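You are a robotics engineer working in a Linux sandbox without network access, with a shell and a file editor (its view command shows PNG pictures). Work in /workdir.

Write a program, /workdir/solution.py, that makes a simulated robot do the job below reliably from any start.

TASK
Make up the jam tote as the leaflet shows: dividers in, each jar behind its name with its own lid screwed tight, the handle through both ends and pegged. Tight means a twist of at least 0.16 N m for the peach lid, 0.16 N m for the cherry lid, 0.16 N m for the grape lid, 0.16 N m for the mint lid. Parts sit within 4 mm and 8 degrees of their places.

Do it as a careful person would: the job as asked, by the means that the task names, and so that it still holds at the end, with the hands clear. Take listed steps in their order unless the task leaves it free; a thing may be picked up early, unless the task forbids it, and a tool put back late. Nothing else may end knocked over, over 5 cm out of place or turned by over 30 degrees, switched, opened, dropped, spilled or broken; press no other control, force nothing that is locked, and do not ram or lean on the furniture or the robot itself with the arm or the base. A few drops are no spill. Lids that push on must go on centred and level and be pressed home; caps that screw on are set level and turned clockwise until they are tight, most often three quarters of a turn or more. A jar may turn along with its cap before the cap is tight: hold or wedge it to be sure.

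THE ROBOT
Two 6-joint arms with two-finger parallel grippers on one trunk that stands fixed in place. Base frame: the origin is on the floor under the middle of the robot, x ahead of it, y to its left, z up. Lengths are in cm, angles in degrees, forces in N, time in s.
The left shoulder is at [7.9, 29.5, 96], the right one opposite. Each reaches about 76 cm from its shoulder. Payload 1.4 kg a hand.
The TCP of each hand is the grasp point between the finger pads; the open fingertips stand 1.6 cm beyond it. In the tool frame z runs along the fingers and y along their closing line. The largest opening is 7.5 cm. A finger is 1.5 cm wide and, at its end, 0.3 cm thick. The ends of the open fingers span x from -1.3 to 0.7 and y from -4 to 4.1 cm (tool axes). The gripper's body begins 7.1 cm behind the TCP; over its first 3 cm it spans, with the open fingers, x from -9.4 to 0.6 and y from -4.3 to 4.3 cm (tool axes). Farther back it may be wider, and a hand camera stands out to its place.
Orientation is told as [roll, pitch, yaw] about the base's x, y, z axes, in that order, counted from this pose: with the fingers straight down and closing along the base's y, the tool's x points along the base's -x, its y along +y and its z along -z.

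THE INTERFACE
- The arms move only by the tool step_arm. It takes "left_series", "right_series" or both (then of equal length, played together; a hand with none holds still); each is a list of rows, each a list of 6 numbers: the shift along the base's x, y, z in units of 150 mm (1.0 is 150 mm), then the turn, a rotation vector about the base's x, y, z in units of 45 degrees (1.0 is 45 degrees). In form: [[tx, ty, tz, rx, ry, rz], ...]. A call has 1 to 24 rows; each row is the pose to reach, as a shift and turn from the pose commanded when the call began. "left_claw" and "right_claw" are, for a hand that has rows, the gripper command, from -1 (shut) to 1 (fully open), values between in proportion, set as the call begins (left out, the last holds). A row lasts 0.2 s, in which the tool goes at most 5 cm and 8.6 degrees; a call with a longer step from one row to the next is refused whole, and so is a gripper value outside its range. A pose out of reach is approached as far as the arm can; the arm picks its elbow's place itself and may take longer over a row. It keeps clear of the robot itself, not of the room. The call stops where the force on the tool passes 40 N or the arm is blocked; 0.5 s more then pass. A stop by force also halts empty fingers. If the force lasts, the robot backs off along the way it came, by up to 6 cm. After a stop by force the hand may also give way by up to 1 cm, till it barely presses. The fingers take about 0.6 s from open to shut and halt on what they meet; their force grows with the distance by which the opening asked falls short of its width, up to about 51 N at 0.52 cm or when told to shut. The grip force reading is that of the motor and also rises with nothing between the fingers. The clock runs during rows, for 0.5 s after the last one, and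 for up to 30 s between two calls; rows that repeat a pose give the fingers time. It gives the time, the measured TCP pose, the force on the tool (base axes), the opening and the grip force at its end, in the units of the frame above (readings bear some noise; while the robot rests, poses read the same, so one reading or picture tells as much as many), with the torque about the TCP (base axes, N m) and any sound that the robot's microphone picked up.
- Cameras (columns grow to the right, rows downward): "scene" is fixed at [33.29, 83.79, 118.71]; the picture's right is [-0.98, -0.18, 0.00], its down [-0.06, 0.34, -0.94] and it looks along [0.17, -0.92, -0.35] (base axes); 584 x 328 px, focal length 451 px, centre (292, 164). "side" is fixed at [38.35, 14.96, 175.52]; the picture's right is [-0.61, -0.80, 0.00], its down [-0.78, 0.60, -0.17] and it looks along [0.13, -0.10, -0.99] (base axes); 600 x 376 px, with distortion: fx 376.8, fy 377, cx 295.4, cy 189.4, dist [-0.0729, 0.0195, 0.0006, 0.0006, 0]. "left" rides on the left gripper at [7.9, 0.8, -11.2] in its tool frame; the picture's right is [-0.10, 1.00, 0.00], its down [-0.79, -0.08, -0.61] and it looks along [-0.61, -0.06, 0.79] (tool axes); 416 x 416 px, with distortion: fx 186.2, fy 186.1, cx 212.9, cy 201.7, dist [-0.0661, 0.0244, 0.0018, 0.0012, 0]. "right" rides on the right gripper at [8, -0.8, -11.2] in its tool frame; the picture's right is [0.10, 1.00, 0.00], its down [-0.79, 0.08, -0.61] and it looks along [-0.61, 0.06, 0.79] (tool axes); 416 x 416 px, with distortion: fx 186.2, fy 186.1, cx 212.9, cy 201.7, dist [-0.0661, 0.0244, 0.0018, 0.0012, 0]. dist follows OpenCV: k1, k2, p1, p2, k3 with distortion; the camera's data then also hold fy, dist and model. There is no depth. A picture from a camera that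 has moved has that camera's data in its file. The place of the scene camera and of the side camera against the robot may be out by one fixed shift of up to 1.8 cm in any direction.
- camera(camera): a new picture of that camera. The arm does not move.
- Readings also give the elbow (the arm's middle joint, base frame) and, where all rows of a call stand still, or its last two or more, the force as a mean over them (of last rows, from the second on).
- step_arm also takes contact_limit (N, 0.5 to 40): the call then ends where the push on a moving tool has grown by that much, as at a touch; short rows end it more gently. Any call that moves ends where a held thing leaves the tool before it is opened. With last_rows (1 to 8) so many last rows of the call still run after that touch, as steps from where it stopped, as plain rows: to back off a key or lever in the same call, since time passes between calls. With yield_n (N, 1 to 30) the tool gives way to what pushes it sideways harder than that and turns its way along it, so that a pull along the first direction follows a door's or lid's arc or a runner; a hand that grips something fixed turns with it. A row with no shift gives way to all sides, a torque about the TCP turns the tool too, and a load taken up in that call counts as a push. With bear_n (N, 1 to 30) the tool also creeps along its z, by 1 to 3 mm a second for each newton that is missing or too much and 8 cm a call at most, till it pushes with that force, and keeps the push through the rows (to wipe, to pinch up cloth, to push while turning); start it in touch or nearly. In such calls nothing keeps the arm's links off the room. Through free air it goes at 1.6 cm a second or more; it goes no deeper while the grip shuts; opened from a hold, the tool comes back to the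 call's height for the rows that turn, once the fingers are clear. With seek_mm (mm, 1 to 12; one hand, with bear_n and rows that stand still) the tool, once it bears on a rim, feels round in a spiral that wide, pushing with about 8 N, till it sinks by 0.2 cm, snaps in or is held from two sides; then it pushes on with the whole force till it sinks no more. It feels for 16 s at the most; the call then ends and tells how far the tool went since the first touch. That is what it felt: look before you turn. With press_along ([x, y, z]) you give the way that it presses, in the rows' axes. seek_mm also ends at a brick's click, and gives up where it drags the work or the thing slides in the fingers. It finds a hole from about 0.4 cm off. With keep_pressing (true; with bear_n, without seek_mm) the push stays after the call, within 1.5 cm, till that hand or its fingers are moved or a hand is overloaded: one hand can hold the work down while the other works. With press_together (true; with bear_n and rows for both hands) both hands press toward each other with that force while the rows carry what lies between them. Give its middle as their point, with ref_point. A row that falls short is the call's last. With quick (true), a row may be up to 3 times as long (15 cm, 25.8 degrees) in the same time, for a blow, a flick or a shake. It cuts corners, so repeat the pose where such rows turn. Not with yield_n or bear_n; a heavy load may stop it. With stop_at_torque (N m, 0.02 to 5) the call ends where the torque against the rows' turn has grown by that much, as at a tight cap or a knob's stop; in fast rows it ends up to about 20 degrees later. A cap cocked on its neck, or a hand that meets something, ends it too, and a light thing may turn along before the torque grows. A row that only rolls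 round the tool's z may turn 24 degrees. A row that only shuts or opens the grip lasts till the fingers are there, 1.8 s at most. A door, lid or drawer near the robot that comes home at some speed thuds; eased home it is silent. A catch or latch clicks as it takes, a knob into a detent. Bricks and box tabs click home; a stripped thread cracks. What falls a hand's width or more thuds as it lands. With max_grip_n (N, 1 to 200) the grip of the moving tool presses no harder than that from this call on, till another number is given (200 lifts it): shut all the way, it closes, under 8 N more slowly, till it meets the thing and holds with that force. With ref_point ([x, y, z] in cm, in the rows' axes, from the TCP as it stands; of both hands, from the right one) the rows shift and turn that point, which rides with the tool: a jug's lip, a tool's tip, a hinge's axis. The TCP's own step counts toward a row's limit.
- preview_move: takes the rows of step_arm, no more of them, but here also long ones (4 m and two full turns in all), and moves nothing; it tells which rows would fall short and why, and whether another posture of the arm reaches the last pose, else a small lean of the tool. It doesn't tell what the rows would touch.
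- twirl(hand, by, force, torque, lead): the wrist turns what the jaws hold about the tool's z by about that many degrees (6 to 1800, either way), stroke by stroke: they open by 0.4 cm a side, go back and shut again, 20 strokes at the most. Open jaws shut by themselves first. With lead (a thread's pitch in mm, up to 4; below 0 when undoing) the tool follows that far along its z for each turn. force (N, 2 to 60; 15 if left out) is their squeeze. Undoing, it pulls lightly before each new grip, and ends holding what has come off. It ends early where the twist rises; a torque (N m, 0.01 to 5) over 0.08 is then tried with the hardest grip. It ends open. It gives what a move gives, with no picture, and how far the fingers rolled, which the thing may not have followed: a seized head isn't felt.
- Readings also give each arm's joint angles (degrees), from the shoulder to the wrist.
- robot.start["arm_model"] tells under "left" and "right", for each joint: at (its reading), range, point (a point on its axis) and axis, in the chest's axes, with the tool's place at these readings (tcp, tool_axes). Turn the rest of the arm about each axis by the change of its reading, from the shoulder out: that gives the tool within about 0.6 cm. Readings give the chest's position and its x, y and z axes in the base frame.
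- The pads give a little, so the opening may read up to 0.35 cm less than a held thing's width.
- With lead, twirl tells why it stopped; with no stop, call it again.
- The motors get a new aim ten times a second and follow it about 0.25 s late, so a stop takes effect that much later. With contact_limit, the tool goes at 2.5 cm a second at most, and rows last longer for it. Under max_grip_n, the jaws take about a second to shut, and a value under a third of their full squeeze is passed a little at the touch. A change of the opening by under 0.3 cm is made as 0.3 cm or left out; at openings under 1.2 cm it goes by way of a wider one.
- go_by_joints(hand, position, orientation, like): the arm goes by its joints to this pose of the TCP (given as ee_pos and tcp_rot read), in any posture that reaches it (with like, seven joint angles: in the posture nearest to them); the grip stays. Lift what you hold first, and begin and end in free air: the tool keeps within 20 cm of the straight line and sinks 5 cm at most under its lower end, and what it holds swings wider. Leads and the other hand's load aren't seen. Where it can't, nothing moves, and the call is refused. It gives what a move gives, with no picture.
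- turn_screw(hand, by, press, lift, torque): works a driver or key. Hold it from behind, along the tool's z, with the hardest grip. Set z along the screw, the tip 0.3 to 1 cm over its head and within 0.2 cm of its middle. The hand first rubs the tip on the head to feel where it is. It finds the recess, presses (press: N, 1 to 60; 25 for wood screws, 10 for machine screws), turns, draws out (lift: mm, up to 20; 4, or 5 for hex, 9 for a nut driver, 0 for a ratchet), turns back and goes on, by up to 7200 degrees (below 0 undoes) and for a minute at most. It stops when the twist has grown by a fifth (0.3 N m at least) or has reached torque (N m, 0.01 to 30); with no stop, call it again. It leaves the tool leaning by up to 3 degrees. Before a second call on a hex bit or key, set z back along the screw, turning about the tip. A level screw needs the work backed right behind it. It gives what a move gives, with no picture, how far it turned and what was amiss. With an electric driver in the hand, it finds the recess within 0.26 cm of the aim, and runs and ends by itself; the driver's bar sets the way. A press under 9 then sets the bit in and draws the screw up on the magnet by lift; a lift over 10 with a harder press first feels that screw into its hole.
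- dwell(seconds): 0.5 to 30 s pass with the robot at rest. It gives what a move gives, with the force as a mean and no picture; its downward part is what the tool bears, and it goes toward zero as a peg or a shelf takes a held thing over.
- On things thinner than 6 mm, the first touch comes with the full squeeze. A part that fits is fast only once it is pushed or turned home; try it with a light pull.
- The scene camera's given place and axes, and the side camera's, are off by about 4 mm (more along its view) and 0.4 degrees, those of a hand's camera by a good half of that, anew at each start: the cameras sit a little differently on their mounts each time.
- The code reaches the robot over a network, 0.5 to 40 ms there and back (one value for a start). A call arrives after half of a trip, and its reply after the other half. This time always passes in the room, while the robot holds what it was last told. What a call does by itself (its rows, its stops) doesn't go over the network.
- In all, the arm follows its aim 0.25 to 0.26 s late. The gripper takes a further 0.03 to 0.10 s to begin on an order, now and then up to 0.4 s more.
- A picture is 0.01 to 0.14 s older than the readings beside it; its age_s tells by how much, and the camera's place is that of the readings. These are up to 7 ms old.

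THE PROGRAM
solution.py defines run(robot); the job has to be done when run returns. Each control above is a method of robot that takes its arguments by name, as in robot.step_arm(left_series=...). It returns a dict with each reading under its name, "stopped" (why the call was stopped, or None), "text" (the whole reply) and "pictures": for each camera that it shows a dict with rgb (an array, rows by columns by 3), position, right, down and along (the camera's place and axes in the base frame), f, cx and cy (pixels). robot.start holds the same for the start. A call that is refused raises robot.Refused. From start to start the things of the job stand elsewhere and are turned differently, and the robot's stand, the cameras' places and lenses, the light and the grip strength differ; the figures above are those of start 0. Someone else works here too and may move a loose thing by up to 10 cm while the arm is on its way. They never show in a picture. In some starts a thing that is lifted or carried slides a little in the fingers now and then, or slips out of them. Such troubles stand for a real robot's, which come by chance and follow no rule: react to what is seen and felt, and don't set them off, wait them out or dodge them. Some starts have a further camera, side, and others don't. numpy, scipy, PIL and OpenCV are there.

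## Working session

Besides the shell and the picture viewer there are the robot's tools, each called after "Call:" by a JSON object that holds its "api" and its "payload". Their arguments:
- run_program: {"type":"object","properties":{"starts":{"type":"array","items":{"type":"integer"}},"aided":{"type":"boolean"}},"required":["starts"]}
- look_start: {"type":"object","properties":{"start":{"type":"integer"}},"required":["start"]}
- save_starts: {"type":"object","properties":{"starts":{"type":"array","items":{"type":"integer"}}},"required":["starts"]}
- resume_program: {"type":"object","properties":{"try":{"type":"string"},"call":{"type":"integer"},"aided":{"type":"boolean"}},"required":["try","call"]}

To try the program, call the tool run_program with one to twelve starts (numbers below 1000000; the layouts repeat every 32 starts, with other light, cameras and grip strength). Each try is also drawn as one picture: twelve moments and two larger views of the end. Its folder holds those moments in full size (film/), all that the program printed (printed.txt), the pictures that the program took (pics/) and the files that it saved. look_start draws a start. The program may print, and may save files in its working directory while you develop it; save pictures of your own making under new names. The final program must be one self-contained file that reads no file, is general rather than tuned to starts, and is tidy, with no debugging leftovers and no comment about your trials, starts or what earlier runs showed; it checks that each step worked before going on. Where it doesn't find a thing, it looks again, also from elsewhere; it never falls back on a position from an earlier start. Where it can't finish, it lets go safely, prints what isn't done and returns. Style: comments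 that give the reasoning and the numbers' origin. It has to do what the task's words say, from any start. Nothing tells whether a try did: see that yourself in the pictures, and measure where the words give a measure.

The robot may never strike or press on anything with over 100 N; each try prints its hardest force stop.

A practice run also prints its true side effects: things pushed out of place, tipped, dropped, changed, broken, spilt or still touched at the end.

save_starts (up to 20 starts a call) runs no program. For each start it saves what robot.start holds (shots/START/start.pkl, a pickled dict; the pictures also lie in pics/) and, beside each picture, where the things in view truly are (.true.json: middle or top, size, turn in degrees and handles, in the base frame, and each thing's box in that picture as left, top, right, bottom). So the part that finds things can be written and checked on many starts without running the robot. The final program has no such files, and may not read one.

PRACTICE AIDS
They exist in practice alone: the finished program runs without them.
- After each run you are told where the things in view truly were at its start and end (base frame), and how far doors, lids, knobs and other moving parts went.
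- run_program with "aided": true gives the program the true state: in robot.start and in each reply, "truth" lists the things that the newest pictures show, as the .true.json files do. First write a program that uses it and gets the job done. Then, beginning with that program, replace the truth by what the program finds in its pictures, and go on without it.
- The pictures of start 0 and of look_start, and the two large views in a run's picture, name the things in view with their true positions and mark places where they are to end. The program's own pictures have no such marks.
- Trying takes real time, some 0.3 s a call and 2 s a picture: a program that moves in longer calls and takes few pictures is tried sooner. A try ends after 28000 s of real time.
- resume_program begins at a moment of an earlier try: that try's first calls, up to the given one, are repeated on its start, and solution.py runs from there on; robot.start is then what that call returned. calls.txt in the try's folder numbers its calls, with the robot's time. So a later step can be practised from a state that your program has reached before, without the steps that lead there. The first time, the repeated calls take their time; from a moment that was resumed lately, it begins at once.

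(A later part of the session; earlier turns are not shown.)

```bash
cd /workdir; cat src/40_vision.py src/50_kinematics.py
```

```text
# ---------------------------------------------------------------- seeing
# The joint readings are degrees off, so each picture is matched against the edges of the model.
# That gives the true pose of the hand and of the things in view, relative to each other.


GAMMA = 2.2  # pictures are blurred in linear light, so edges are located there


class Picture:
    def __init__(self, data):
        self.rgb = np.ascontiguousarray(data["rgb"][..., :3], np.float32)
        self.focal = np.array([data["f"], data.get("fy", data["f"])], float)
        self.centre = np.array([data["cx"], data["cy"]], float) - 0.5  # whole numbers at pixel centres
        self.dist = np.array(data.get("dist", np.zeros(5)), float)
        self.size = np.array(self.rgb.shape[1::-1])
        self.told = pose(data["position"], square(np.array([data["right"], data["down"], data["along"]]).T))

    def project(self, points):
        """Pixels of points in the camera's frame; far outside the picture for points out of view."""
        seen = points[..., 2] > 0.5
        xy = points[..., :2] / np.where(seen, points[..., 2], 1)[..., None]
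        x, y = xy[..., 0], xy[..., 1]
        r2 = x * x + y * y
        k1, k2, p1, p2, k3 = self.dist
        gain = 1 + r2 * (k1 + r2 * (k2 + r2 * k3))
        bent = np.stack([x * gain + 2 * p1 * x * y + p2 * (r2 + 2 * x * x),
                         y * gain + p1 * (r2 + 2 * y * y) + 2 * p2 * x * y], -1)
        return np.where((seen & (r2 < 3))[..., None], bent * self.focal + self.centre, -1e4)

    def rays(self, pixels):
        K = np.array([[self.focal[0], 0, self.centre[0]], [0, self.focal[1], self.centre[1]], [0, 0, 1]])
        xy = cv2.undistortPoints(np.asarray(pixels, float).reshape(-1, 1, 2), K, self.dist)[:, 0]
        return unit(np.c_[xy, np.ones(len(xy))])

    def inside(self, pixels, border=3):
        return ((pixels > border) & (pixels < self.size - 1 - border)).all(-1)

    def colours(self, pixels):
        """Interpolated colours at a two-dimensional array of pixels."""
        return cv2.remap(self.rgb, pixels.astype(np.float32), None, cv2.INTER_LINEAR,
                         borderMode=cv2.BORDER_REPLICATE)


def chroma(rgb):
    logs = np.log(rgb + 12)  # the offset keeps grain in dark places from reading as colour
    return logs[..., [0, 2]] - logs[..., 1:2]


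def likeness(seen, wanted):
    """0 to 1: how well a chroma fits a material's, which glare may pale and shade may deepen."""
    size = (wanted * wanted).sum(-1) + 1e-6
    scale = np.clip((seen * wanted).sum(-1) / size, 0.4, 1.6)
    miss = ((seen - scale[..., None] * wanted) ** 2).sum(-1)
    return np.exp(-0.5 * miss / (0.085 + 0.17 * scale * np.sqrt(size)) ** 2)


def cast(scene, camera, rays):
    """First hits of rays (camera frame) among (shape, pose) pairs: distance, material, normal, owner."""
    far, owner = np.full(len(rays), np.inf), np.full(len(rays), -1)
    material, normal = np.full(len(rays), UNKNOWN), np.zeros((len(rays), 3))
    for i, (shape, T) in enumerate(scene):
        local = inv(T) @ camera
        f, m, n = shape.cast(local[:3, 3], rays @ local[:3, :3].T)
        k = f < far
        far[k], material[k], normal[k], owner[k] = f[k], m[k], n[k] @ T[:3, :3].T, i
    return far, material, normal, owner


class Edges:
    """Samples of the model's edges that a camera should see, with the materials on both sides."""

    def __init__(self, picture, camera, scene, wanted, spacing, clean):
        parts = []
        for i in wanted:
            shape, T = scene[i]
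            local = inv(camera) @ T
            points, tangents = shape.edges(inv(local)[:3, 3])
            seen = apply(local, points)
            pixels = picture.project(seen)
            k = np.flatnonzero(picture.inside(pixels))
            step = picture.project(seen[k] + EDGE_STEP * tangents[k] @ local[:3, :3].T) - pixels[k]
            length = np.minimum(np.linalg.norm(step, axis=1), spacing)
            keep = (np.diff(np.r_[0, np.cumsum(length) // spacing]) > 0) & (length > 0.1)
            k, along = k[keep], unit(step[keep])
            parts.append((np.full(len(k), i), k, points[k], seen[k], pixels[k], along))
        self.owner, self.index, self.local, seen, self.pixels, along = map(np.concatenate, zip(*parts))
        self.across = along[:, ::-1] * [-1, 1]
        self.sides = np.zeros((len(seen), 2), int)
        if not len(seen):
            return
        # An edge counts if nothing hides it, the surfaces on its two sides differ, and each of
        # them is at least `clean` pixels wide, so that blur does not merge it with the next edge.
        offsets = np.array([-clean, -0.35, 0.35, clean])
        probes = self.pixels[None] + offsets[:, None, None] * self.across[None]
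        far, material, normal, owner = (a.reshape(4, len(seen), *a.shape[1:])
                                        for a in cast(scene, camera, picture.rays(probes)))
        depth = np.linalg.norm(seen, axis=1)
        slack = 0.25 + 0.012 * depth
        bend = lambda a, b: np.linalg.norm(normal[a] - normal[b], axis=1)
        far = np.minimum(far, 1e3)
        visible = far[1:3].min(0) > depth - slack
        own = ((owner[1:3] == self.owner) & (far[1:3] < depth + 2 * slack)).any(0)
        differ = (material[1] != material[2]) | (bend(1, 2) > 0.5) | (np.abs(far[1] - far[2]) > 4 * slack)
        wide = ((material[0] == material[1]) & (material[3] == material[2])
                & (bend(0, 1) < 0.8) & (bend(2, 3) < 0.8))
        self.sides = material[1:3].T
        self.keep(visible & own & differ & wide)

    def keep(self, mask):
        for name in ("owner", "index", "local", "pixels", "across", "sides"):
            setattr(self, name, getattr(self, name)[mask])

    def scan(self, picture, reach):
        """Looks across each edge. Gives the offsets (px), the contrast there and a 0 to 1 score
        for how much the picture at each offset looks like that edge."""
        t = np.arange(-2 * reach - 4, 2 * reach + 5) / 2
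        line = self.pixels[:, None] + t[None, :, None] * self.across[:, None]
        along = self.across[:, None, ::-1] * [1, -1]
        profile = sum(picture.colours(line + s * along) for s in (-1.2, 0, 1.2)) / 3
        contrast = np.linalg.norm(profile[:, 6:-2] - profile[:, 2:-6], axis=2)
        score = contrast ** 2 / (contrast ** 2 + (12 + 0.12 * profile[:, 4:-4].mean(2)) ** 2)
        light = profile ** GAMMA
        contrast = np.linalg.norm(light[:, 6:-2] - light[:, 2:-6], axis=2)
        tint = chroma(profile)
        for side, seen in zip(self.sides.T, (tint[:, :-8], tint[:, 8:])):
            like = likeness(seen, CHROMA[side][:, None])
            like[side == UNKNOWN] = 0.7
            score *= 0.2 + 0.8 * like
        return t[4:-4], contrast, score * picture.inside(line[:, 4:-4], 1)


class Free:
    """An unknown pose: a correction about `point`, with prior twists `spread` (6 x n, one sigma)."""

    def __init__(self, point, spread):
        self.point, self.spread = np.array(point, float), np.array(spread, float)
        self.z = np.zeros(self.spread.shape[1])
        self.cov = self.spread @ self.spread.T

    def motion(self):
        x = self.spread @ self.z
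        return shifted(about(self.point, exp_rot(x[3:])), x[:3])

    def sigma(self, point, directions):
        """The uncertainty that is left at a point, along the worst of the given directions."""
        J = np.array([np.r_[d, np.cross(point - self.point, d)] for d in directions])
        return float(np.sqrt(np.linalg.eigvalsh(J @ self.cov @ J.T).max()))


class Placed:
    """A shape or a picture at a guessed pose, moved by a chain of unknowns (the outermost first)."""

    def __init__(self, what, guess, chain=(), name=None, measure=True):
        self.what, self.guess, self.chain, self.name, self.measure = what, guess, tuple(chain), name, measure

    @property
    def T(self):
        T = self.guess
        for free in reversed(self.chain):
            T = free.motion() @ T
        return T


class Match:
    """Fits unknown poses so that the model's edges fall on those in the pictures.
    views is a list of (placed picture, list of placed shapes)."""

    def __init__(self, views):
        self.views = views
        self.free = list({id(f): f for camera, scene in views for p in [camera] + scene for f in p.chain}.values())
        ends = np.cumsum([len(f.z) for f in self.free])
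        self.slot = {id(f): slice(end - len(f.z), end) for f, end in zip(self.free, ends)}
        self.rng = np.random.default_rng(0)

    @property
    def z(self):
        return np.concatenate([f.z for f in self.free])

    @z.setter
    def z(self, value):
        for f in self.free:
            f.z = value[self.slot[id(f)]].copy()

    def predict(self, spacing, clean):
        self.edges = [Edges(camera.what, camera.T, [(p.what, p.T) for p in scene],
                            [i for i, p in enumerate(scene) if p.measure], spacing, clean)
                      for camera, scene in self.views]

    def linearise(self):
        """Moves the samples to the present poses; gives their shift across the edge per unknown."""
        rows = []
        for (camera, scene), edges in zip(self.views, self.edges):
            world = np.zeros((len(edges.owner), 3))
            for i in np.unique(edges.owner):
                world[edges.owner == i] = apply(scene[i].T, edges.local[edges.owner == i])
            eye = camera.T
            seen = apply(inv(eye), world)
            edges.pixels = camera.what.project(seen)
            slope = np.stack([((camera.what.project(seen + 0.01 * e) - edges.pixels) * edges.across).sum(1)
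                              for e in np.eye(3)], 1) / 0.01 @ eye[:3, :3].T
            slope[~camera.what.inside(edges.pixels, -30)] = 0
            J = np.zeros((len(world), len(self.z)))
            for f in self.free:
                sign = np.array([f in p.chain for p in scene], float)[edges.owner] - (f in camera.chain)
                lever = world - apply(f.motion(), f.point)
                J[:, self.slot[id(f)]] = sign[:, None] * np.c_[slope, np.cross(lever, slope)] @ f.spread
            rows.append(J)
        return np.vstack(rows)

    def scan(self, reach):
        scans = [e.scan(camera.what, reach) for (camera, _), e in zip(self.views, self.edges) if len(e.owner)]
        return scans[0][0], np.vstack([s[1] for s in scans]), np.vstack([s[2] for s in scans])

    def search(self, only=None, scale=1.0):
        """Coarse step: tries thousands of poses from the prior against the scanned edges and
        narrows down on the best. With `only`, just those unknowns are varied."""
        self.predict(5, 1.0)
        J = self.linearise()
        vary = np.zeros(J.shape[1], bool)
        for f in only or self.free:
            vary[self.slot[id(f)]] = True
        moves = np.abs(J[:, vary]).sum(1) > 0
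        if moves.sum() < 6:
            return
        J = J[moves][:, vary]
        spread = scale * np.percentile(np.linalg.norm(J, axis=1), 75)
        reach = int(np.clip(3 * spread, 6, 45))
        score = self.scan(reach)[2][moves].astype(np.float32)
        rows, start = np.arange(len(J)) * score.shape[1], self.z[vary]
        tries = self.rng.normal(size=(2500, vary.sum())) * scale
        tries[0] = 0
        for blur in np.geomspace(max(0.3 * spread, 1.2), 1.0, 6):
            wide = cv2.dilate(score, np.ones((1, 2 * int(blur) + 1), np.uint8))
            wide = cv2.GaussianBlur(wide, (0, 1), 1.5 * blur, borderType=cv2.BORDER_CONSTANT).ravel()
            at = np.clip(np.rint(2 * (tries @ J.T + reach)), 0, score.shape[1] - 1).astype(int)
            merit = wide[at + rows].sum(1) - 0.25 * ((start + tries) ** 2).sum(1)
            best = tries[np.argsort(-merit)[:40]]
            jitter = self.rng.normal(size=(1200, 40)) @ (best - best.mean(0)) / np.sqrt(40)
            tries = np.vstack([best, best[self.rng.integers(0, 40, 1200)] + 0.5 * jitter])
        z = self.z
        z[vary] += best[0]
        self.z = z

    def refine(self, widths=(3.0, 2.0, 1.2, 0.8, 0.8)):
        """Fine step: Gauss-Newton on the sub-pixel offsets of the nearest fitting edges."""
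        for i, width in enumerate(widths):
            if i in (0, 2):
                self.predict(3, 1.8)
            J = self.linearise()
            self.offset = self.weight = self.hit = np.zeros(len(J))
            if len(J) < 3:
                return self
            t, contrast, score = self.scan(int(2.5 * width) + 2)
            left, mid, right = contrast[:, :-2], contrast[:, 1:-1], contrast[:, 2:]
            peaks = (mid >= left) & (mid > right)
            pick = (peaks * score[:, 1:-1] * np.exp(-0.5 * (t[1:-1] / (1.3 * width)) ** 2)).argmax(1)
            at = np.arange(len(J)), pick
            curve = np.minimum(left[at] - 2 * mid[at] + right[at], -1e-6)
            self.offset = t[1:-1][pick] + np.clip(0.25 * (left[at] - right[at]) / curve, -0.25, 0.25)
            quality = score[:, 1:-1][at] * peaks[at]
            z, step = self.z, np.zeros(J.shape[1])
            for _ in range(4):
                # Samples count as 0.7 px each, thrice their scatter, since neighbours err alike.
                self.weight = quality / (1 + ((self.offset - J @ step) / (0.6 * width)) ** 2) ** 2 / 0.7 ** 2
                H = (J.T * self.weight) @ J + np.eye(len(z))
                step = np.linalg.solve(H, J.T @ (self.weight * self.offset) - z)
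            self.z = z + step
            self.offset = self.offset - J @ step
            self.hit = np.minimum(quality / 0.3, 1) * np.exp(-0.5 * (self.offset / 0.7) ** 2)
        cov = np.linalg.inv(H)
        for f in self.free:
            f.cov = f.spread @ cov[self.slot[id(f)], self.slot[id(f)]] @ f.spread.T
        self.cov = cov
        return self

    def support(self, name=None, view=None):
        """The share of a thing's expected edge samples that were found, and their number."""
        chosen = np.concatenate([np.array([(name is None or p.name == name) and view in (None, k)
                                           for p in scene], bool)[edges.owner]
                                 for k, ((_, scene), edges) in enumerate(zip(self.views, self.edges))])
        return (float(self.hit[chosen].mean()) if chosen.any() else 0.0), int(chosen.sum())


# ---------------------------------------------------------------- kinematics
# Joint angles here are geometric, in degrees: azimuth, the three pitches (positive downward),
# wrist yaw and roll. All functions take one pose or a stack of them.


def turns(axis, degrees):
    """A stack of rotations about base axis 0, 1 or 2."""
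    c, s = np.cos(np.multiply(degrees, DEG)), np.sin(np.multiply(degrees, DEG))
    R = np.zeros(np.shape(c) + (3, 3))
    i, j = (axis + 1) % 3, (axis + 2) % 3
    R[..., axis, axis], R[..., i, i], R[..., j, j], R[..., i, j], R[..., j, i] = 1, c, c, -s, s
    return R


def poses(p, R):
    T = np.zeros(np.broadcast_shapes(np.shape(p)[:-1], R.shape[:-2]) + (4, 4))
    T[..., :3, :3], T[..., :3, 3], T[..., 3, 3] = R, p, 1
    return T


def aimed(course, tilt, lean=0.0):
    """Tool axes with the fingers tilted from straight down toward a course, then leant to its left."""
    return turns(2, course) @ turns(1, np.negative(tilt)) @ turns(0, lean) @ FINGERS_DOWN


class Kinematics:
    """The arm as its motors see it; lengths and limits come from the robot's own model."""

    def __init__(self, start, side):
        model = start["arm_model"][side]
        chest = pose(start["chest position"], square(np.array(start["chest axes"]).T))
        used = [i for i, (low, high) in enumerate(model["range"]) if high > low]
        points = apply(chest, np.array(model["point"])[used])
        axes = np.array(model["axis"])[used] @ chest[:3, :3].T
        tool = chest @ pose(model["tcp"], square(np.array(model["tool_axes"]).T))
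        wrist = points[5] + axes[5] * ((points[4] - points[5]) @ axes[5])  # where the last two axes meet
        self.base = np.r_[points[0, :2], points[1, 2]]
        self.lengths = np.linalg.norm(np.diff([self.base, *points[1:4], wrist], axis=0), axis=1)
        self.tip = -apply(inv(tool), wrist)
        here = self.solve(tool)[0]
        sense = np.sign((self.chain(here)[2] * axes).sum(1))
        travel = np.array(model["range"])[used] - np.array(model["at"])[used, None]
        self.low, self.high = np.sort(here[:, None] + sense[:, None] * travel).T
        self.low[2] = 26  # a straighter elbow follows its commands poorly

    def chain(self, q):
        """The tool's pose, and a point on and the direction of each joint axis."""
        q = np.asarray(q, float)
        plane = turns(2, q[..., 0])
        out, across = plane[..., 0], plane[..., 1]
        pitch = np.cumsum(q[..., 1:4], -1)
        points = [self.base + 0 * out, self.base + self.lengths[0] * out]
        for i in range(3):
            p = pitch[..., i, None] * DEG
            points.append(points[-1] + self.lengths[i + 1] * (np.cos(p) * out - np.sin(p) * EZ))
        wrist = plane @ turns(1, pitch[..., 2] + 90)
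        R = wrist @ turns(0, q[..., 4]) @ turns(2, q[..., 5])
        axes = [plane[..., 2], across, across, across, wrist[..., 0], R[..., 2]]
        return poses(points[-1] + R @ self.tip, R), np.stack(points + points[-1:], -2), np.stack(axes, -2)

    def pose(self, q):
        return self.chain(q)[0]

    def jacobian(self, q):
        """The tool's twist per degree of each joint."""
        T, points, axes = self.chain(q)
        return np.c_[np.cross(axes, T[:3, 3] - points), axes].T * DEG

    def solve(self, T):
        """Joint angles for a pose, elbow up, and by how many cm it lies out of reach."""
        R = T[..., :3, :3]
        wrist = T[..., :3, 3] - R @ self.tip - self.base
        azimuth = np.arctan2(wrist[..., 1], wrist[..., 0]) / DEG
        local = turns(2, -azimuth) @ R
        pitch = np.arctan2(local[..., 0, 2], local[..., 2, 2]) % (2 * np.pi) - np.pi / 2
        rest = turns(1, -pitch / DEG - 90) @ local
        offset, upper, fore, last = self.lengths
        out = np.hypot(wrist[..., 0], wrist[..., 1]) - offset - last * np.cos(pitch)
        down = -wrist[..., 2] - last * np.sin(pitch)
        span = np.hypot(out, down)
        elbow = np.arccos(np.clip((span ** 2 - upper ** 2 - fore ** 2) / (2 * upper * fore), -1, 1))
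        shoulder = np.arctan2(down, out) - np.arctan2(fore * np.sin(elbow), upper + fore * np.cos(elbow))
        q = np.stack([azimuth * DEG, shoulder, elbow, pitch - shoulder - elbow,
                      np.arctan2(-rest[..., 1, 2], rest[..., 2, 2]),
                      np.arctan2(-rest[..., 0, 1], rest[..., 0, 0])], -1) / DEG
        return q, np.maximum(span - upper - fore, 0)

    def leeway(self, q):
        """Degrees to the nearest joint limit."""
        return np.minimum(q - self.low, self.high - q).min(-1)

    def gravity(self, q):
        """The torque (N m) that the arm's weight puts on each joint, from rough link masses."""
        _, P, A = self.chain(q)
        links = ((1, 1.5, (P[..., 1, :] + P[..., 2, :]) / 2), (2, 1.0, (P[..., 2, :] + P[..., 3, :]) / 2),
                 (3, 0.8, P[..., 4, :]), (5, 0.8, P[..., 5, :] + 7 * A[..., 5, :]))
        return sum((np.arange(6) <= last) * kg * 0.0981 * (np.cross(EZ, centre[..., None, :] - P) * A).sum(-1)
                   for last, kg, centre in links)
```

```bash
cd /workdir; cat src/60_arm.py src/70_world.py
```

```text
# ---------------------------------------------------------------- the arms
# Two things are learnt on the way: where the hand truly is for given readings (from pictures), and
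# by how much each joint trails its command (from readings). The first guesses are typical values
# measured on this kind of arm.

STIFFNESS = np.array([80, 80, 80, 10, 10, 10]) * DEG  # N m per degree of lag
PLAY = np.array([0.21, 0.06, 0.04, 0.04, 0.1, 0.05])  # degrees by which a link trails its motor
ROW_UNITS = np.array([15] * 3 + [45 * DEG] * 3)
WRIST = np.array([0, 0, 0, 1, 1, 1], bool)


class Trouble(Exception):
    """A step did not work out."""


class Filter:
    """A Kalman filter, from (name, first guess, sigma) blocks."""

    def __init__(self, *blocks):
        self.sigma = np.concatenate([sigma for _, _, sigma in blocks]).astype(float)
        self.x = np.concatenate([np.broadcast_to(x, len(sigma)) for _, x, sigma in blocks]).astype(float)
        self.P = np.diag(self.sigma ** 2)
        ends = np.cumsum([len(sigma) for _, _, sigma in blocks])
        self.at = {name: slice(end - len(sigma), end) for (name, _, sigma), end in zip(blocks, ends)}

    def __getitem__(self, name):
        return self.x[self.at[name]]

    def fade(self, name, keep):
        """Forgets part of a block that holds only nearby."""
        k = np.ones(len(self.x))
        k[self.at[name]] = keep
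        self.x *= k
        self.P = k[:, None] * self.P * k + np.diag((1 - k * k) * self.sigma ** 2)

    def observe(self, H, value, noise):
        S = H @ self.P @ H.T + noise
        miss = value - H @ self.x
        S += np.diag(np.maximum((miss / 2.5) ** 2 - np.diag(S), 0))  # outliers count for less
        gain = np.linalg.solve(S, H @ self.P).T
        self.x += gain @ miss
        self.P -= gain @ H @ self.P


class Arm:
    """One arm in the world frame, which is the board's. q holds the links' angles as read."""

    def __init__(self, robot, side):
        self.robot, self.side, self.sign = robot, side, 1 if side == "left" else -1
        self.base = np.eye(4)  # the robot's base in the world, set once the board is found
        self.kin = Kinematics(robot.start, side)
        self.other = self.held = None
        self.errors = Filter(("offset", 0, [2.5] * 6), ("sag", (0, 0.02, 0.07, 0.31, 0.7, 0), (0.01, 0.03, 0.04, 0.1, 0.2, 0.01)),
                             ("local", 0, (0.06, 0.05, 0.06, 0.12, 0.12, 0.12)),
                             ("base", 0, [1.0] * 3 + [0.7 * DEG] * 3), ("tool", 0, [0.08] * 3 + [0.15 * DEG] * 3))
        self.lags = Filter(("weight", 0, (0.01, 0.02, 0.03, 0.1, 0.1, 0.01)),
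                           ("friction", (0.45, 0.6, 0.7, 0.95, 0.8, 0.88) + PLAY, (0.1, 0.25, 0.25, 0.2, 0.15, 0.1)),
                           ("payload", 0, [0.5]), ("load", (0, 0.1, 0.1, 0.15, 0, 0), (0.01, 0.02, 0.04, 0.08, 0.01, 0.01)),
                           ("rising", 0, (0.08, 0.15, 0.18, 0.18, 0.14, 0.14)), ("falling", 0, (0.08, 0.15, 0.18, 0.18, 0.14, 0.14)))
        self.command = self.tool_in(robot.start)
        self.q = self.kin.solve(self.command)[0]
        self.way = np.zeros(6)  # each joint's last direction
        self.adrift = True  # the commanded pose is not known exactly
        self.lens = Picture(robot.start["pictures"][side])
        self.mount = inv(self.command) @ self.lens.told  # the camera in the tool frame
        self.read(robot.start)

    def tool_in(self, reply):
        R = Rotation.from_euler("xyz", reply[self.side + "_tcp_rot"], degrees=True).as_matrix()
        return pose(reply[self.side + "_ee_pos"], R @ FINGERS_DOWN)

    def read(self, reply):
        self.gap, self.angles = reply[self.side + "_finger_gap"], reply[self.side + "_joint angles"]
        self.force, self.torque = (np.array(reply[self.side + name]) for name in ("_ft_force", "_wrist_torque"))
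        motors = self.kin.solve(self.tool_in(reply))[0]
        q = motors - PLAY * np.clip((self.kin.solve(self.command)[0] - motors) / 0.4, -1, 1)
        moved = np.abs(q - self.q)
        self.errors.fade("local", np.exp(-moved.sum() / 80))
        for name in ("rising", "falling"):
            self.lags.fade(name, np.exp(-moved / 25 - moved.sum() / 400))
        self.q = q

    # -- where the hand truly is

    def ends(self):
        """The robot's base in the world, and the true tool in the nominal one."""
        base, tool = self.errors["base"], self.errors["tool"]
        return (self.base @ shifted(about(self.kin.base, exp_rot(base[3:])), base[:3]),
                pose(tool[:3], exp_rot(tool[3:])))

    def bend(self, q):
        return self.errors["offset"] + self.errors["local"] + self.errors["sag"] * self.kin.gravity(q)

    def chain(self, q):
        """The true tool pose, joint places and joint axes for readings q."""
        base, tool = self.ends()
        T, points, axes = self.kin.chain(q + self.bend(q))
        return base @ T @ tool, apply(base, points), axes @ base[:3, :3].T

    def pose(self, q):
        return self.chain(q)[0]

    @property
    def T(self):
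        return self.pose(self.q)

    def solve(self, T):
        """The readings at which the tool is truly at T, and their leeway to the limits."""
        base, tool = self.ends()
        true, short = self.kin.solve(inv(base) @ T @ inv(tool))
        q = true - self.bend(true - self.bend(true))
        return q, np.where(short > 0, -1.0, self.kin.leeway(q))

    def jacobian(self, q):
        return both(self.ends()[0]) @ self.kin.jacobian(q + self.bend(q))

    def doubt(self):
        """The hand's pose as an unknown for a match."""
        J, T = self.jacobian(self.q), self.T
        base = both(self.base)
        base[:3, 3:] = np.cross(self.base[:3, :3].T, T[:3, 3] - apply(self.ends()[0], self.kin.base)).T
        H = np.hstack([J, J * self.kin.gravity(self.q), J, base, both(T)])
        spread = np.linalg.cholesky(H @ self.errors.P @ H.T + np.diag([0.015] * 3 + [0.03 * DEG] * 3) ** 2)
        free = Free(T[:3, 3], spread)
        free.gain = self.errors.P @ np.linalg.solve(spread, H).T
        return free

    def learn(self, free):
        """Takes over what a match found out about the hand's pose."""
        found = free.motion() @ self.T
        left = np.linalg.solve(free.spread, np.linalg.solve(free.spread, free.cov).T)
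        step = free.gain @ free.z
        self.errors.x += step
        self.errors.P += np.diag((0.05 * step) ** 2) - free.gain @ (np.eye(6) - left) @ free.gain.T
        # The rest is a bending under load or the error of linearising, and holds only here.
        self.errors["local"][:] += np.linalg.solve(self.jacobian(self.q), twist(self.T, found))

    # -- moving

    def lag_terms(self, q, way):
        weight = self.kin.gravity(q)
        per_newton = self.kin.jacobian(q)[2] * 0.01 / DEG / STIFFNESS * (self.held is not None)
        return np.column_stack([np.diag(weight), np.diag(way), per_newton, np.diag(way * np.abs(weight)),
                                np.diag(way > 0), np.diag(way < 0)])

    def lag(self, q, way):
        return self.lag_terms(q, way) @ self.lags.x

    def noise(self, q):
        """The covariance with which moving joints miss their aims. The controller's own error is in
        the tool's pose, so a straight elbow magnifies it in the joints."""
        spread = np.linalg.solve(self.kin.jacobian(q), np.diag([0.05] * 3 + [0.09 * DEG] * 3))
        return spread @ spread.T + np.diag([0.04, 0.06, 0.06, 0.08, 0.08, 0.08]) ** 2

    def anchor(self):
        """Rows count from the commanded pose, which no reading tells after a stop. A move by joints
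        to where the arm rests makes it known again."""
        command = self.kin.pose(self.q + self.lag(self.q, np.zeros(6)))
        angles = Rotation.from_matrix(command[:3, :3] @ FINGERS_DOWN).as_euler("xyz", degrees=True)
        try:
            self.reply = self.robot.go_by_joints(hand=self.side, position=command[:3, 3].tolist(),
                                                 orientation=angles.tolist(), like=list(self.angles))
        except self.robot.Refused:
            return
        self.command, self.way, self.adrift = command, np.zeros(6), bool(self.reply["stopped"])
        self.read(self.reply)

    def send(self, commands, **options):
        """Plays commanded joint angles, with rows put in wherever a step would be too long."""
        path, last = [], self.kin.solve(self.command)[0]
        for c in commands:
            step = twist(self.kin.pose(last), self.kin.pose(c))
            n = int(max(norm(step[:3]) / 4.4, norm(step[3:]) / (7.5 * DEG), np.abs(c - last).max() / 9)) + 1
            path += list(self.kin.pose(np.linspace(last, c, n + 1)[1:]))
            last = c
        while path:
            part, path = path[:24], path[24:]
            rows = [(twist(self.command, T) / ROW_UNITS).tolist() for T in part]
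            reply = self.robot.step_arm(**{self.side + "_series": rows}, **options)
            self.command = part[-1]
            lost = reply["stopped"] or "out of reach" in reply["text"]
            if lost:  # the controller now aims at about where the hand is
                self.command, self.adrift = self.tool_in(reply), True
            self.read(reply)
            self.other.read(reply)
            if lost:
                break
        self.reply = reply
        return not lost

    def follow(self, path, push=None, joints=None, free=True, hold=1, **options):
        """Moves through joint angles, each command leading by the joint's lag. `push` is a wrench
        (N, N m) to exert, or one for each row; `joints` are those that may move, and `free` says
        that the hand meets nothing, so that the lags can be learnt."""
        if self.adrift:
            self.anchor()
        start, resting = self.q, self.kin.solve(self.command)[0]
        pushes = np.broadcast_to(0 if push is None else push, (len(path), 6)) * [0.01, 0.01, 0.01, 1, 1, 1] / DEG
        path = np.vstack([start, path])
        moves = np.ptp(path, axis=0) > 0.08 if joints is None else joints
        way, turned, commands = self.way.copy(), start.copy(), []
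        for before, q, wrench in zip(path, path[1:], pushes):
            now = np.where(moves & (np.abs(q - before) > 1e-3), np.sign(q - before), way)
            turned = np.where(now != way, before, turned)
            way = now
            lead = self.lag(q, way) + self.jacobian(q).T @ wrench * (1 / STIFFNESS + self.errors["sag"])
            for at in (q,) if commands else (before, q):  # the first row takes up the slack
                commands.append(np.where(moves | (push is not None), at + lead, resting))
        done = self.send(commands + commands[-1:] * hold, **options)
        self.way = way
        went = (self.q - turned) * way
        k = moves & (went > 0.7)
        if free and push is None and k.any() and not self.adrift:
            self.lags.observe(self.lag_terms(self.q, way)[k], (commands[-1] - self.q)[k], self.noise(self.q)[np.ix_(k, k)])
        return done

    def line(self, goal, step=1.0, point=(0, 0, 0)):
        """Joint angles along which a point of the tool goes straight to where the goal pose has it."""
        shift = pose(point)
        start = self.T @ shift
        x = twist(start, goal @ shift)
        n = int(max(norm(x[:3]) / step, norm(x[3:]) / (3 * step * DEG)) + 1.5)
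        q, leeway = self.solve(np.array([twisted(start, u * x) @ inv(shift) for u in eased(n)]))
        if leeway.min() < 0:
            raise Trouble("a straight move is out of reach")
        return q

    def grip(self, gap, force=200, rows=4):
        """Opens to a gap, or shuts with a limited force when the gap is 0."""
        here = self.kin.solve(self.command)[0]
        self.send([here] * rows, max_grip_n=force, **{self.side + "_claw": 2 * gap / WIDEST - 1})

    def picture(self):
        return Picture(self.robot.camera(camera=self.side)["pictures"][self.side])


def eased(n):
    """n shares of a way, from the first step to the end, that start and stop gently."""
    u = np.arange(1, n + 1) / n
    return 1 - (1 - u) ** 2.3 * (1 + 1.6 * u)


def both(T):
    """Turns a twist by a pose's rotation."""
    return np.kron(np.eye(2), T[:3, :3])


# ---------------------------------------------------------------- what lies where

BOARD_HEIGHT = 74.8  # of its top above the floor; the match with the pictures settles the rest
GRID = 0.3  # cm per cell of the maps in which things are searched for


class Thing:
    """A loose part. It rides on its parent: the tote, a jar, the bar, a hand, or nothing."""

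    def __init__(self, name, shape, colour, yaws, solid=None):
        self.name, self.shape, self.colour, self.yaws, self.solid = name, shape, colour, yaws, solid or shape
        self.parent = self.local = None
        self.support = 0.0, 0
        self.turned, self.tight = 0.0, False  # of a lid

    @property
    def T(self):
        return self.parent.T @ self.local if self.parent else self.local

    def put(self, T, parent=None, cm=(0.3, 0.3, 0.02), degrees=(0.2, 0.2, 3)):
        """Sets its pose, and how unsure that is along and about its own axes."""
        self.parent, self.local = parent, inv(parent.T) @ T if parent else T
        self.play = np.r_[cm, np.multiply(degrees, DEG)]
        self.play[5] *= 1 if len(self.yaws) > 1 else 0.01  # a round thing's turn does not show
        self.cov = np.diag(self.play ** 2)

    def disturb(self, share=1.0):
        self.cov = self.cov + np.diag((share * self.play) ** 2)

    def rides_on(self, what):
        return self.parent is what or isinstance(self.parent, Thing) and self.parent.rides_on(what)

    def doubt(self):
        self.disturb(0.15)
        return Free(self.T[:3, 3], both(self.T) @ np.linalg.cholesky(self.cov))


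def colour_map(views, colour, z, xs, ys, scene=()):
    """A map of how much the plane at height z looks like a colour, averaged over the views.
    Cells that no view shows, being out of frame or behind the scene, read as undecided."""
    points = np.stack(np.broadcast_arrays(xs[None], ys[:, None], z), -1).reshape(-1, 3)
    total, weight = np.full(len(points), 0.03), np.full(len(points), 0.15)
    for picture, camera, hands in views:
        local = apply(inv(camera), points)
        pixels = picture.project(local)
        seen = picture.inside(pixels)
        hidden = cast(list(scene) + hands, camera, unit(local[seen]))[0] < np.linalg.norm(local[seen], axis=1) - 0.2
        seen[seen] = ~hidden
        tint = chroma(picture.colours(pixels.reshape(len(ys), -1, 2))).reshape(-1, 2)
        total += seen * likeness(tint, CHROMA[MATERIAL[colour]])
        weight += seen
    return (total / weight).reshape(len(ys), -1).astype(np.float32)


def best_places(image, xs, ys, shape, attitude, yaws, count):
    """The (merit, pose) at which a shape's outline, seen from above, is best filled in a colour map."""
    step, found = xs[1] - xs[0], []
    n = int((shape.radius * 2 + 1.5) / step)
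    for yaw in yaws:
        T = flat(0, 0, yaw) @ attitude
        corners = apply(T, np.vstack(shape.corners))[:, :2]
        outline = cv2.convexHull(np.rint(8 * (corners / step + n)).astype(np.int32))
        inner = cv2.fillConvexPoly(np.zeros((2 * n + 1,) * 2, np.float32), outline, 1, shift=3)
        ring = cv2.dilate(inner, np.ones((9, 9))) - cv2.dilate(inner, np.ones((3, 3)))
        merit = cv2.filter2D(image, -1, inner / inner.sum() - 0.9 * ring / ring.sum(), borderType=cv2.BORDER_REPLICATE)
        peaks = np.argwhere(merit == cv2.dilate(merit, np.ones((7, 7))))
        for i, j in peaks[np.argsort(-merit[tuple(peaks.T)])[:count]]:
            found.append((float(merit[i, j]), shifted(T, (xs[j], ys[i], 0))))
    best = []
    for merit, T in sorted(found, key=lambda f: -f[0]):
        if all(norm(apply(T, shape.middle) - apply(U, shape.middle)) > 1.5 for _, U in best):
            best.append((merit, T))
    return best[:count]


def find_board(pictures):
    """The board's pose in the base frame, to a centimetre or two, from its blue."""
    views = [(p, p.told, []) for p in pictures]
    xs, ys = np.arange(25, 100, 0.8), np.arange(-60, 60, 0.8)
    image = colour_map(views, "board", BOARD_HEIGHT, xs, ys)
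    return best_places(image, xs, ys, BOARD, pose((0, 0, BOARD_HEIGHT)), np.arange(-30, 31, 2), 1)[0][1]


def hand_shapes(gap):
    return [(FINGERS[k], pose((0, k * gap / 2, 0))) for k in (-1, 1)] + [(PALM, np.eye(4))]


class World:
    def __init__(self, robot):
        self.robot = robot
        self.arms = self.left, self.right = Arm(robot, "left"), Arm(robot, "right")
        self.left.other, self.right.other = self.right, self.left
        self.tote = Thing("tote", TOTE, "wood", np.arange(-60, 61, 6))
        self.bar = Thing("handle", BAR, "walnut", np.arange(-90, 90, 3))
        self.dividers = [Thing("divider", DIVIDER, "walnut", np.arange(-90, 90, 15)) for _ in SLOT_Y]
        self.pegs = [Thing("peg", PEG, "peg", [0]) for _ in range(2)]
        self.jars = {f: Thing(f + " jar", JARS[f], f + " jam", [0], GLASS) for f in FLAVOURS}
        self.lids = {f: Thing(f + " lid", LIDS[f], f, [0]) for f in FLAVOURS}
        self.things = [self.tote, self.bar, *self.jars.values(), *self.lids.values(), *self.dividers, *self.pegs]
        self.views = []  # recent pictures, with their cameras' true poses and the hands in them

    @property
    def known(self):
        return [t for t in self.things if t.local is not None]

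    def shapes(self, skip=()):
        return [(BOARD, np.eye(4))] + [(t.shape, t.T) for t in self.known if t not in skip]

    def hands(self):
        return [(shape, arm.T @ T) for arm in self.arms for shape, T in hand_shapes(arm.gap)]

    def look(self, *arms, focus=()):
        """Takes a picture with each arm's camera and brings hands and things into line with it.
        Things in `focus` are searched for over their whole uncertainty. False if nothing fits."""
        pictures = [arm.picture() for arm in arms]
        doubts = {owner: owner.doubt() for owner in [*self.arms, *self.known]}
        chain = lambda owner: (chain(getattr(owner, "parent", None)) + [doubts[owner]]) if owner else []
        things = [Placed(t.shape, t.T, chain(t), t) for t in self.known]
        views = [(Placed(picture, arm.T @ arm.mount, chain(arm)), [Placed(BOARD, np.eye(4), name="board")] + things
                  + [Placed(shape, a.T @ T, chain(a), measure=False) for a in self.arms for shape, T in hand_shapes(a.gap)])
                 for arm, picture in zip(arms, pictures)]
        match = self.match = Match(views)
        for scale in (1.0, 2.5):
            match.z = np.zeros(len(match.z))
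            for arm in arms:
                match.search([doubts[arm]], scale)
            for thing in focus:
                match.search([doubts[thing]], scale)
            match.refine()
            fits = [match.support(view=k) for k in range(len(arms))]
            if all(share > 0.4 and count > 40 for share, count in fits):
                break
        else:
            return False
        found = [placed.T for placed in things]
        for arm in self.arms:
            arm.learn(doubts[arm])
        for thing, T in sorted(zip(self.known, found), key=lambda pair: len(chain(pair[0]))):
            thing.local = inv(thing.parent.T) @ T if thing.parent else T
            thing.cov = both(T).T @ doubts[thing].cov @ both(T)
            thing.support = match.support(thing)
        self.views += [(picture, arm.T @ arm.mount, self.hands()) for arm, picture in zip(arms, pictures)]
        return True

    def align_camera(self, arm, pictures):
        """Corrects a camera's place on its hand from where the open fingers show."""
        free = Free(arm.mount[:3, 3], np.diag([0.2] * 3 + [0.2 * DEG] * 3))
        hand = [Placed(shape, T, measure=shape is not PALM) for shape, T in hand_shapes(arm.gap)]
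        match = Match([(Placed(picture, arm.mount, [free]), hand) for picture in pictures])
        match.search()
        if match.refine().support()[0] > 0.3:
            arm.mount = free.motion() @ arm.mount

    # -- finding things

    def attitudes(self, thing):
        """The ways in which a thing may rest on the board."""
        if thing in self.pegs:  # a lying peg rests on its head
            return [np.eye(4), pose((-2, 0, HEAD_R), turn(EY, 90))]
        return [pose((0, 0, BAR_HALF[2]))] if thing is self.bar else [np.eye(4)]

    def holders(self, thing):
        """The places on the board that are made for a thing."""
        if thing in self.pegs:
            return [pose((-10.5, y, 0.2)) for y in (-3.8, -8.2)]
        if thing in self.dividers:
            return [pose((-10.5, y, 0)) for y in (7.5, 2.5)]
        return [pose((11.5, -4, 1.8))] if thing is self.bar else []

    def fit(self, thing, T, views, cm, degrees):
        """Matches a thing near a pose. Gives the share of its edges found, their number, and the pose."""
        upright = T[2, 2] > 0.7
        lean = 5 if thing in self.pegs and upright else 0.3
        yaw = 0.01 if upright and len(thing.yaws) == 1 else degrees
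        free = Free(apply(T, thing.shape.middle), np.diag([cm, cm, 0.03, lean * DEG, lean * DEG, yaw * DEG]))
        placed = Placed(thing.shape, T, [free], thing)
        rest = self.shapes([t for t in self.things if t is thing or t.rides_on(thing)])
        match = Match([(Placed(picture, camera), [placed] + [Placed(*s, measure=False) for s in rest + hands])
                       for picture, camera, hands in views])
        match.search()
        return (*match.refine().support(), placed.T)

    def find(self, thing, views):
        """Searches the views for a thing and takes the best place if its edges are there."""
        xs, ys = np.arange(-24, 22, GRID), np.arange(-36, 36, GRID)
        others = [t for t in self.things if t is thing or t.rides_on(thing)]
        guesses = [(T, 0.3, 3) for T in self.holders(thing)]
        for attitude in self.attitudes(thing):
            z = min(apply(attitude, thing.shape.middle + EZ * (thing in self.pegs))[2], 2.6)
            image = colour_map(views, thing.colour, z, xs, ys, self.shapes(others))
            yaws = thing.yaws if attitude[2, 2] > 0.7 else np.arange(0, 360, 30)
            guesses += [(T, 0.6, 2 * (yaws[-1] - yaws[0]) / len(yaws) / 2)
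                        for merit, T in best_places(image, xs, ys, thing.shape, attitude, yaws, 4) if merit > 0.12]
        best, best_merit = None, 0.43  # true places score 0.55 to 0.85, false ones up to 0.35
        inside = np.array([c.mean(0) for c in thing.solid.corners])
        for T, cm, degrees in guesses:
            share, count, T = self.fit(thing, T, views, cm, degrees)
            points = apply(T, inside)
            taken = any((t.solid.distance(apply(inv(t.T), points), np.ones(len(points))) < 0.1).any()
                        for t in self.known if t not in others)
            merit = share * count / (count + 8)
            if merit > best_merit and not taken:
                best, best_merit = T, merit
            if best_merit > 0.65:
                break
        if best is not None:
            thing.put(best)
        return best is not None
```

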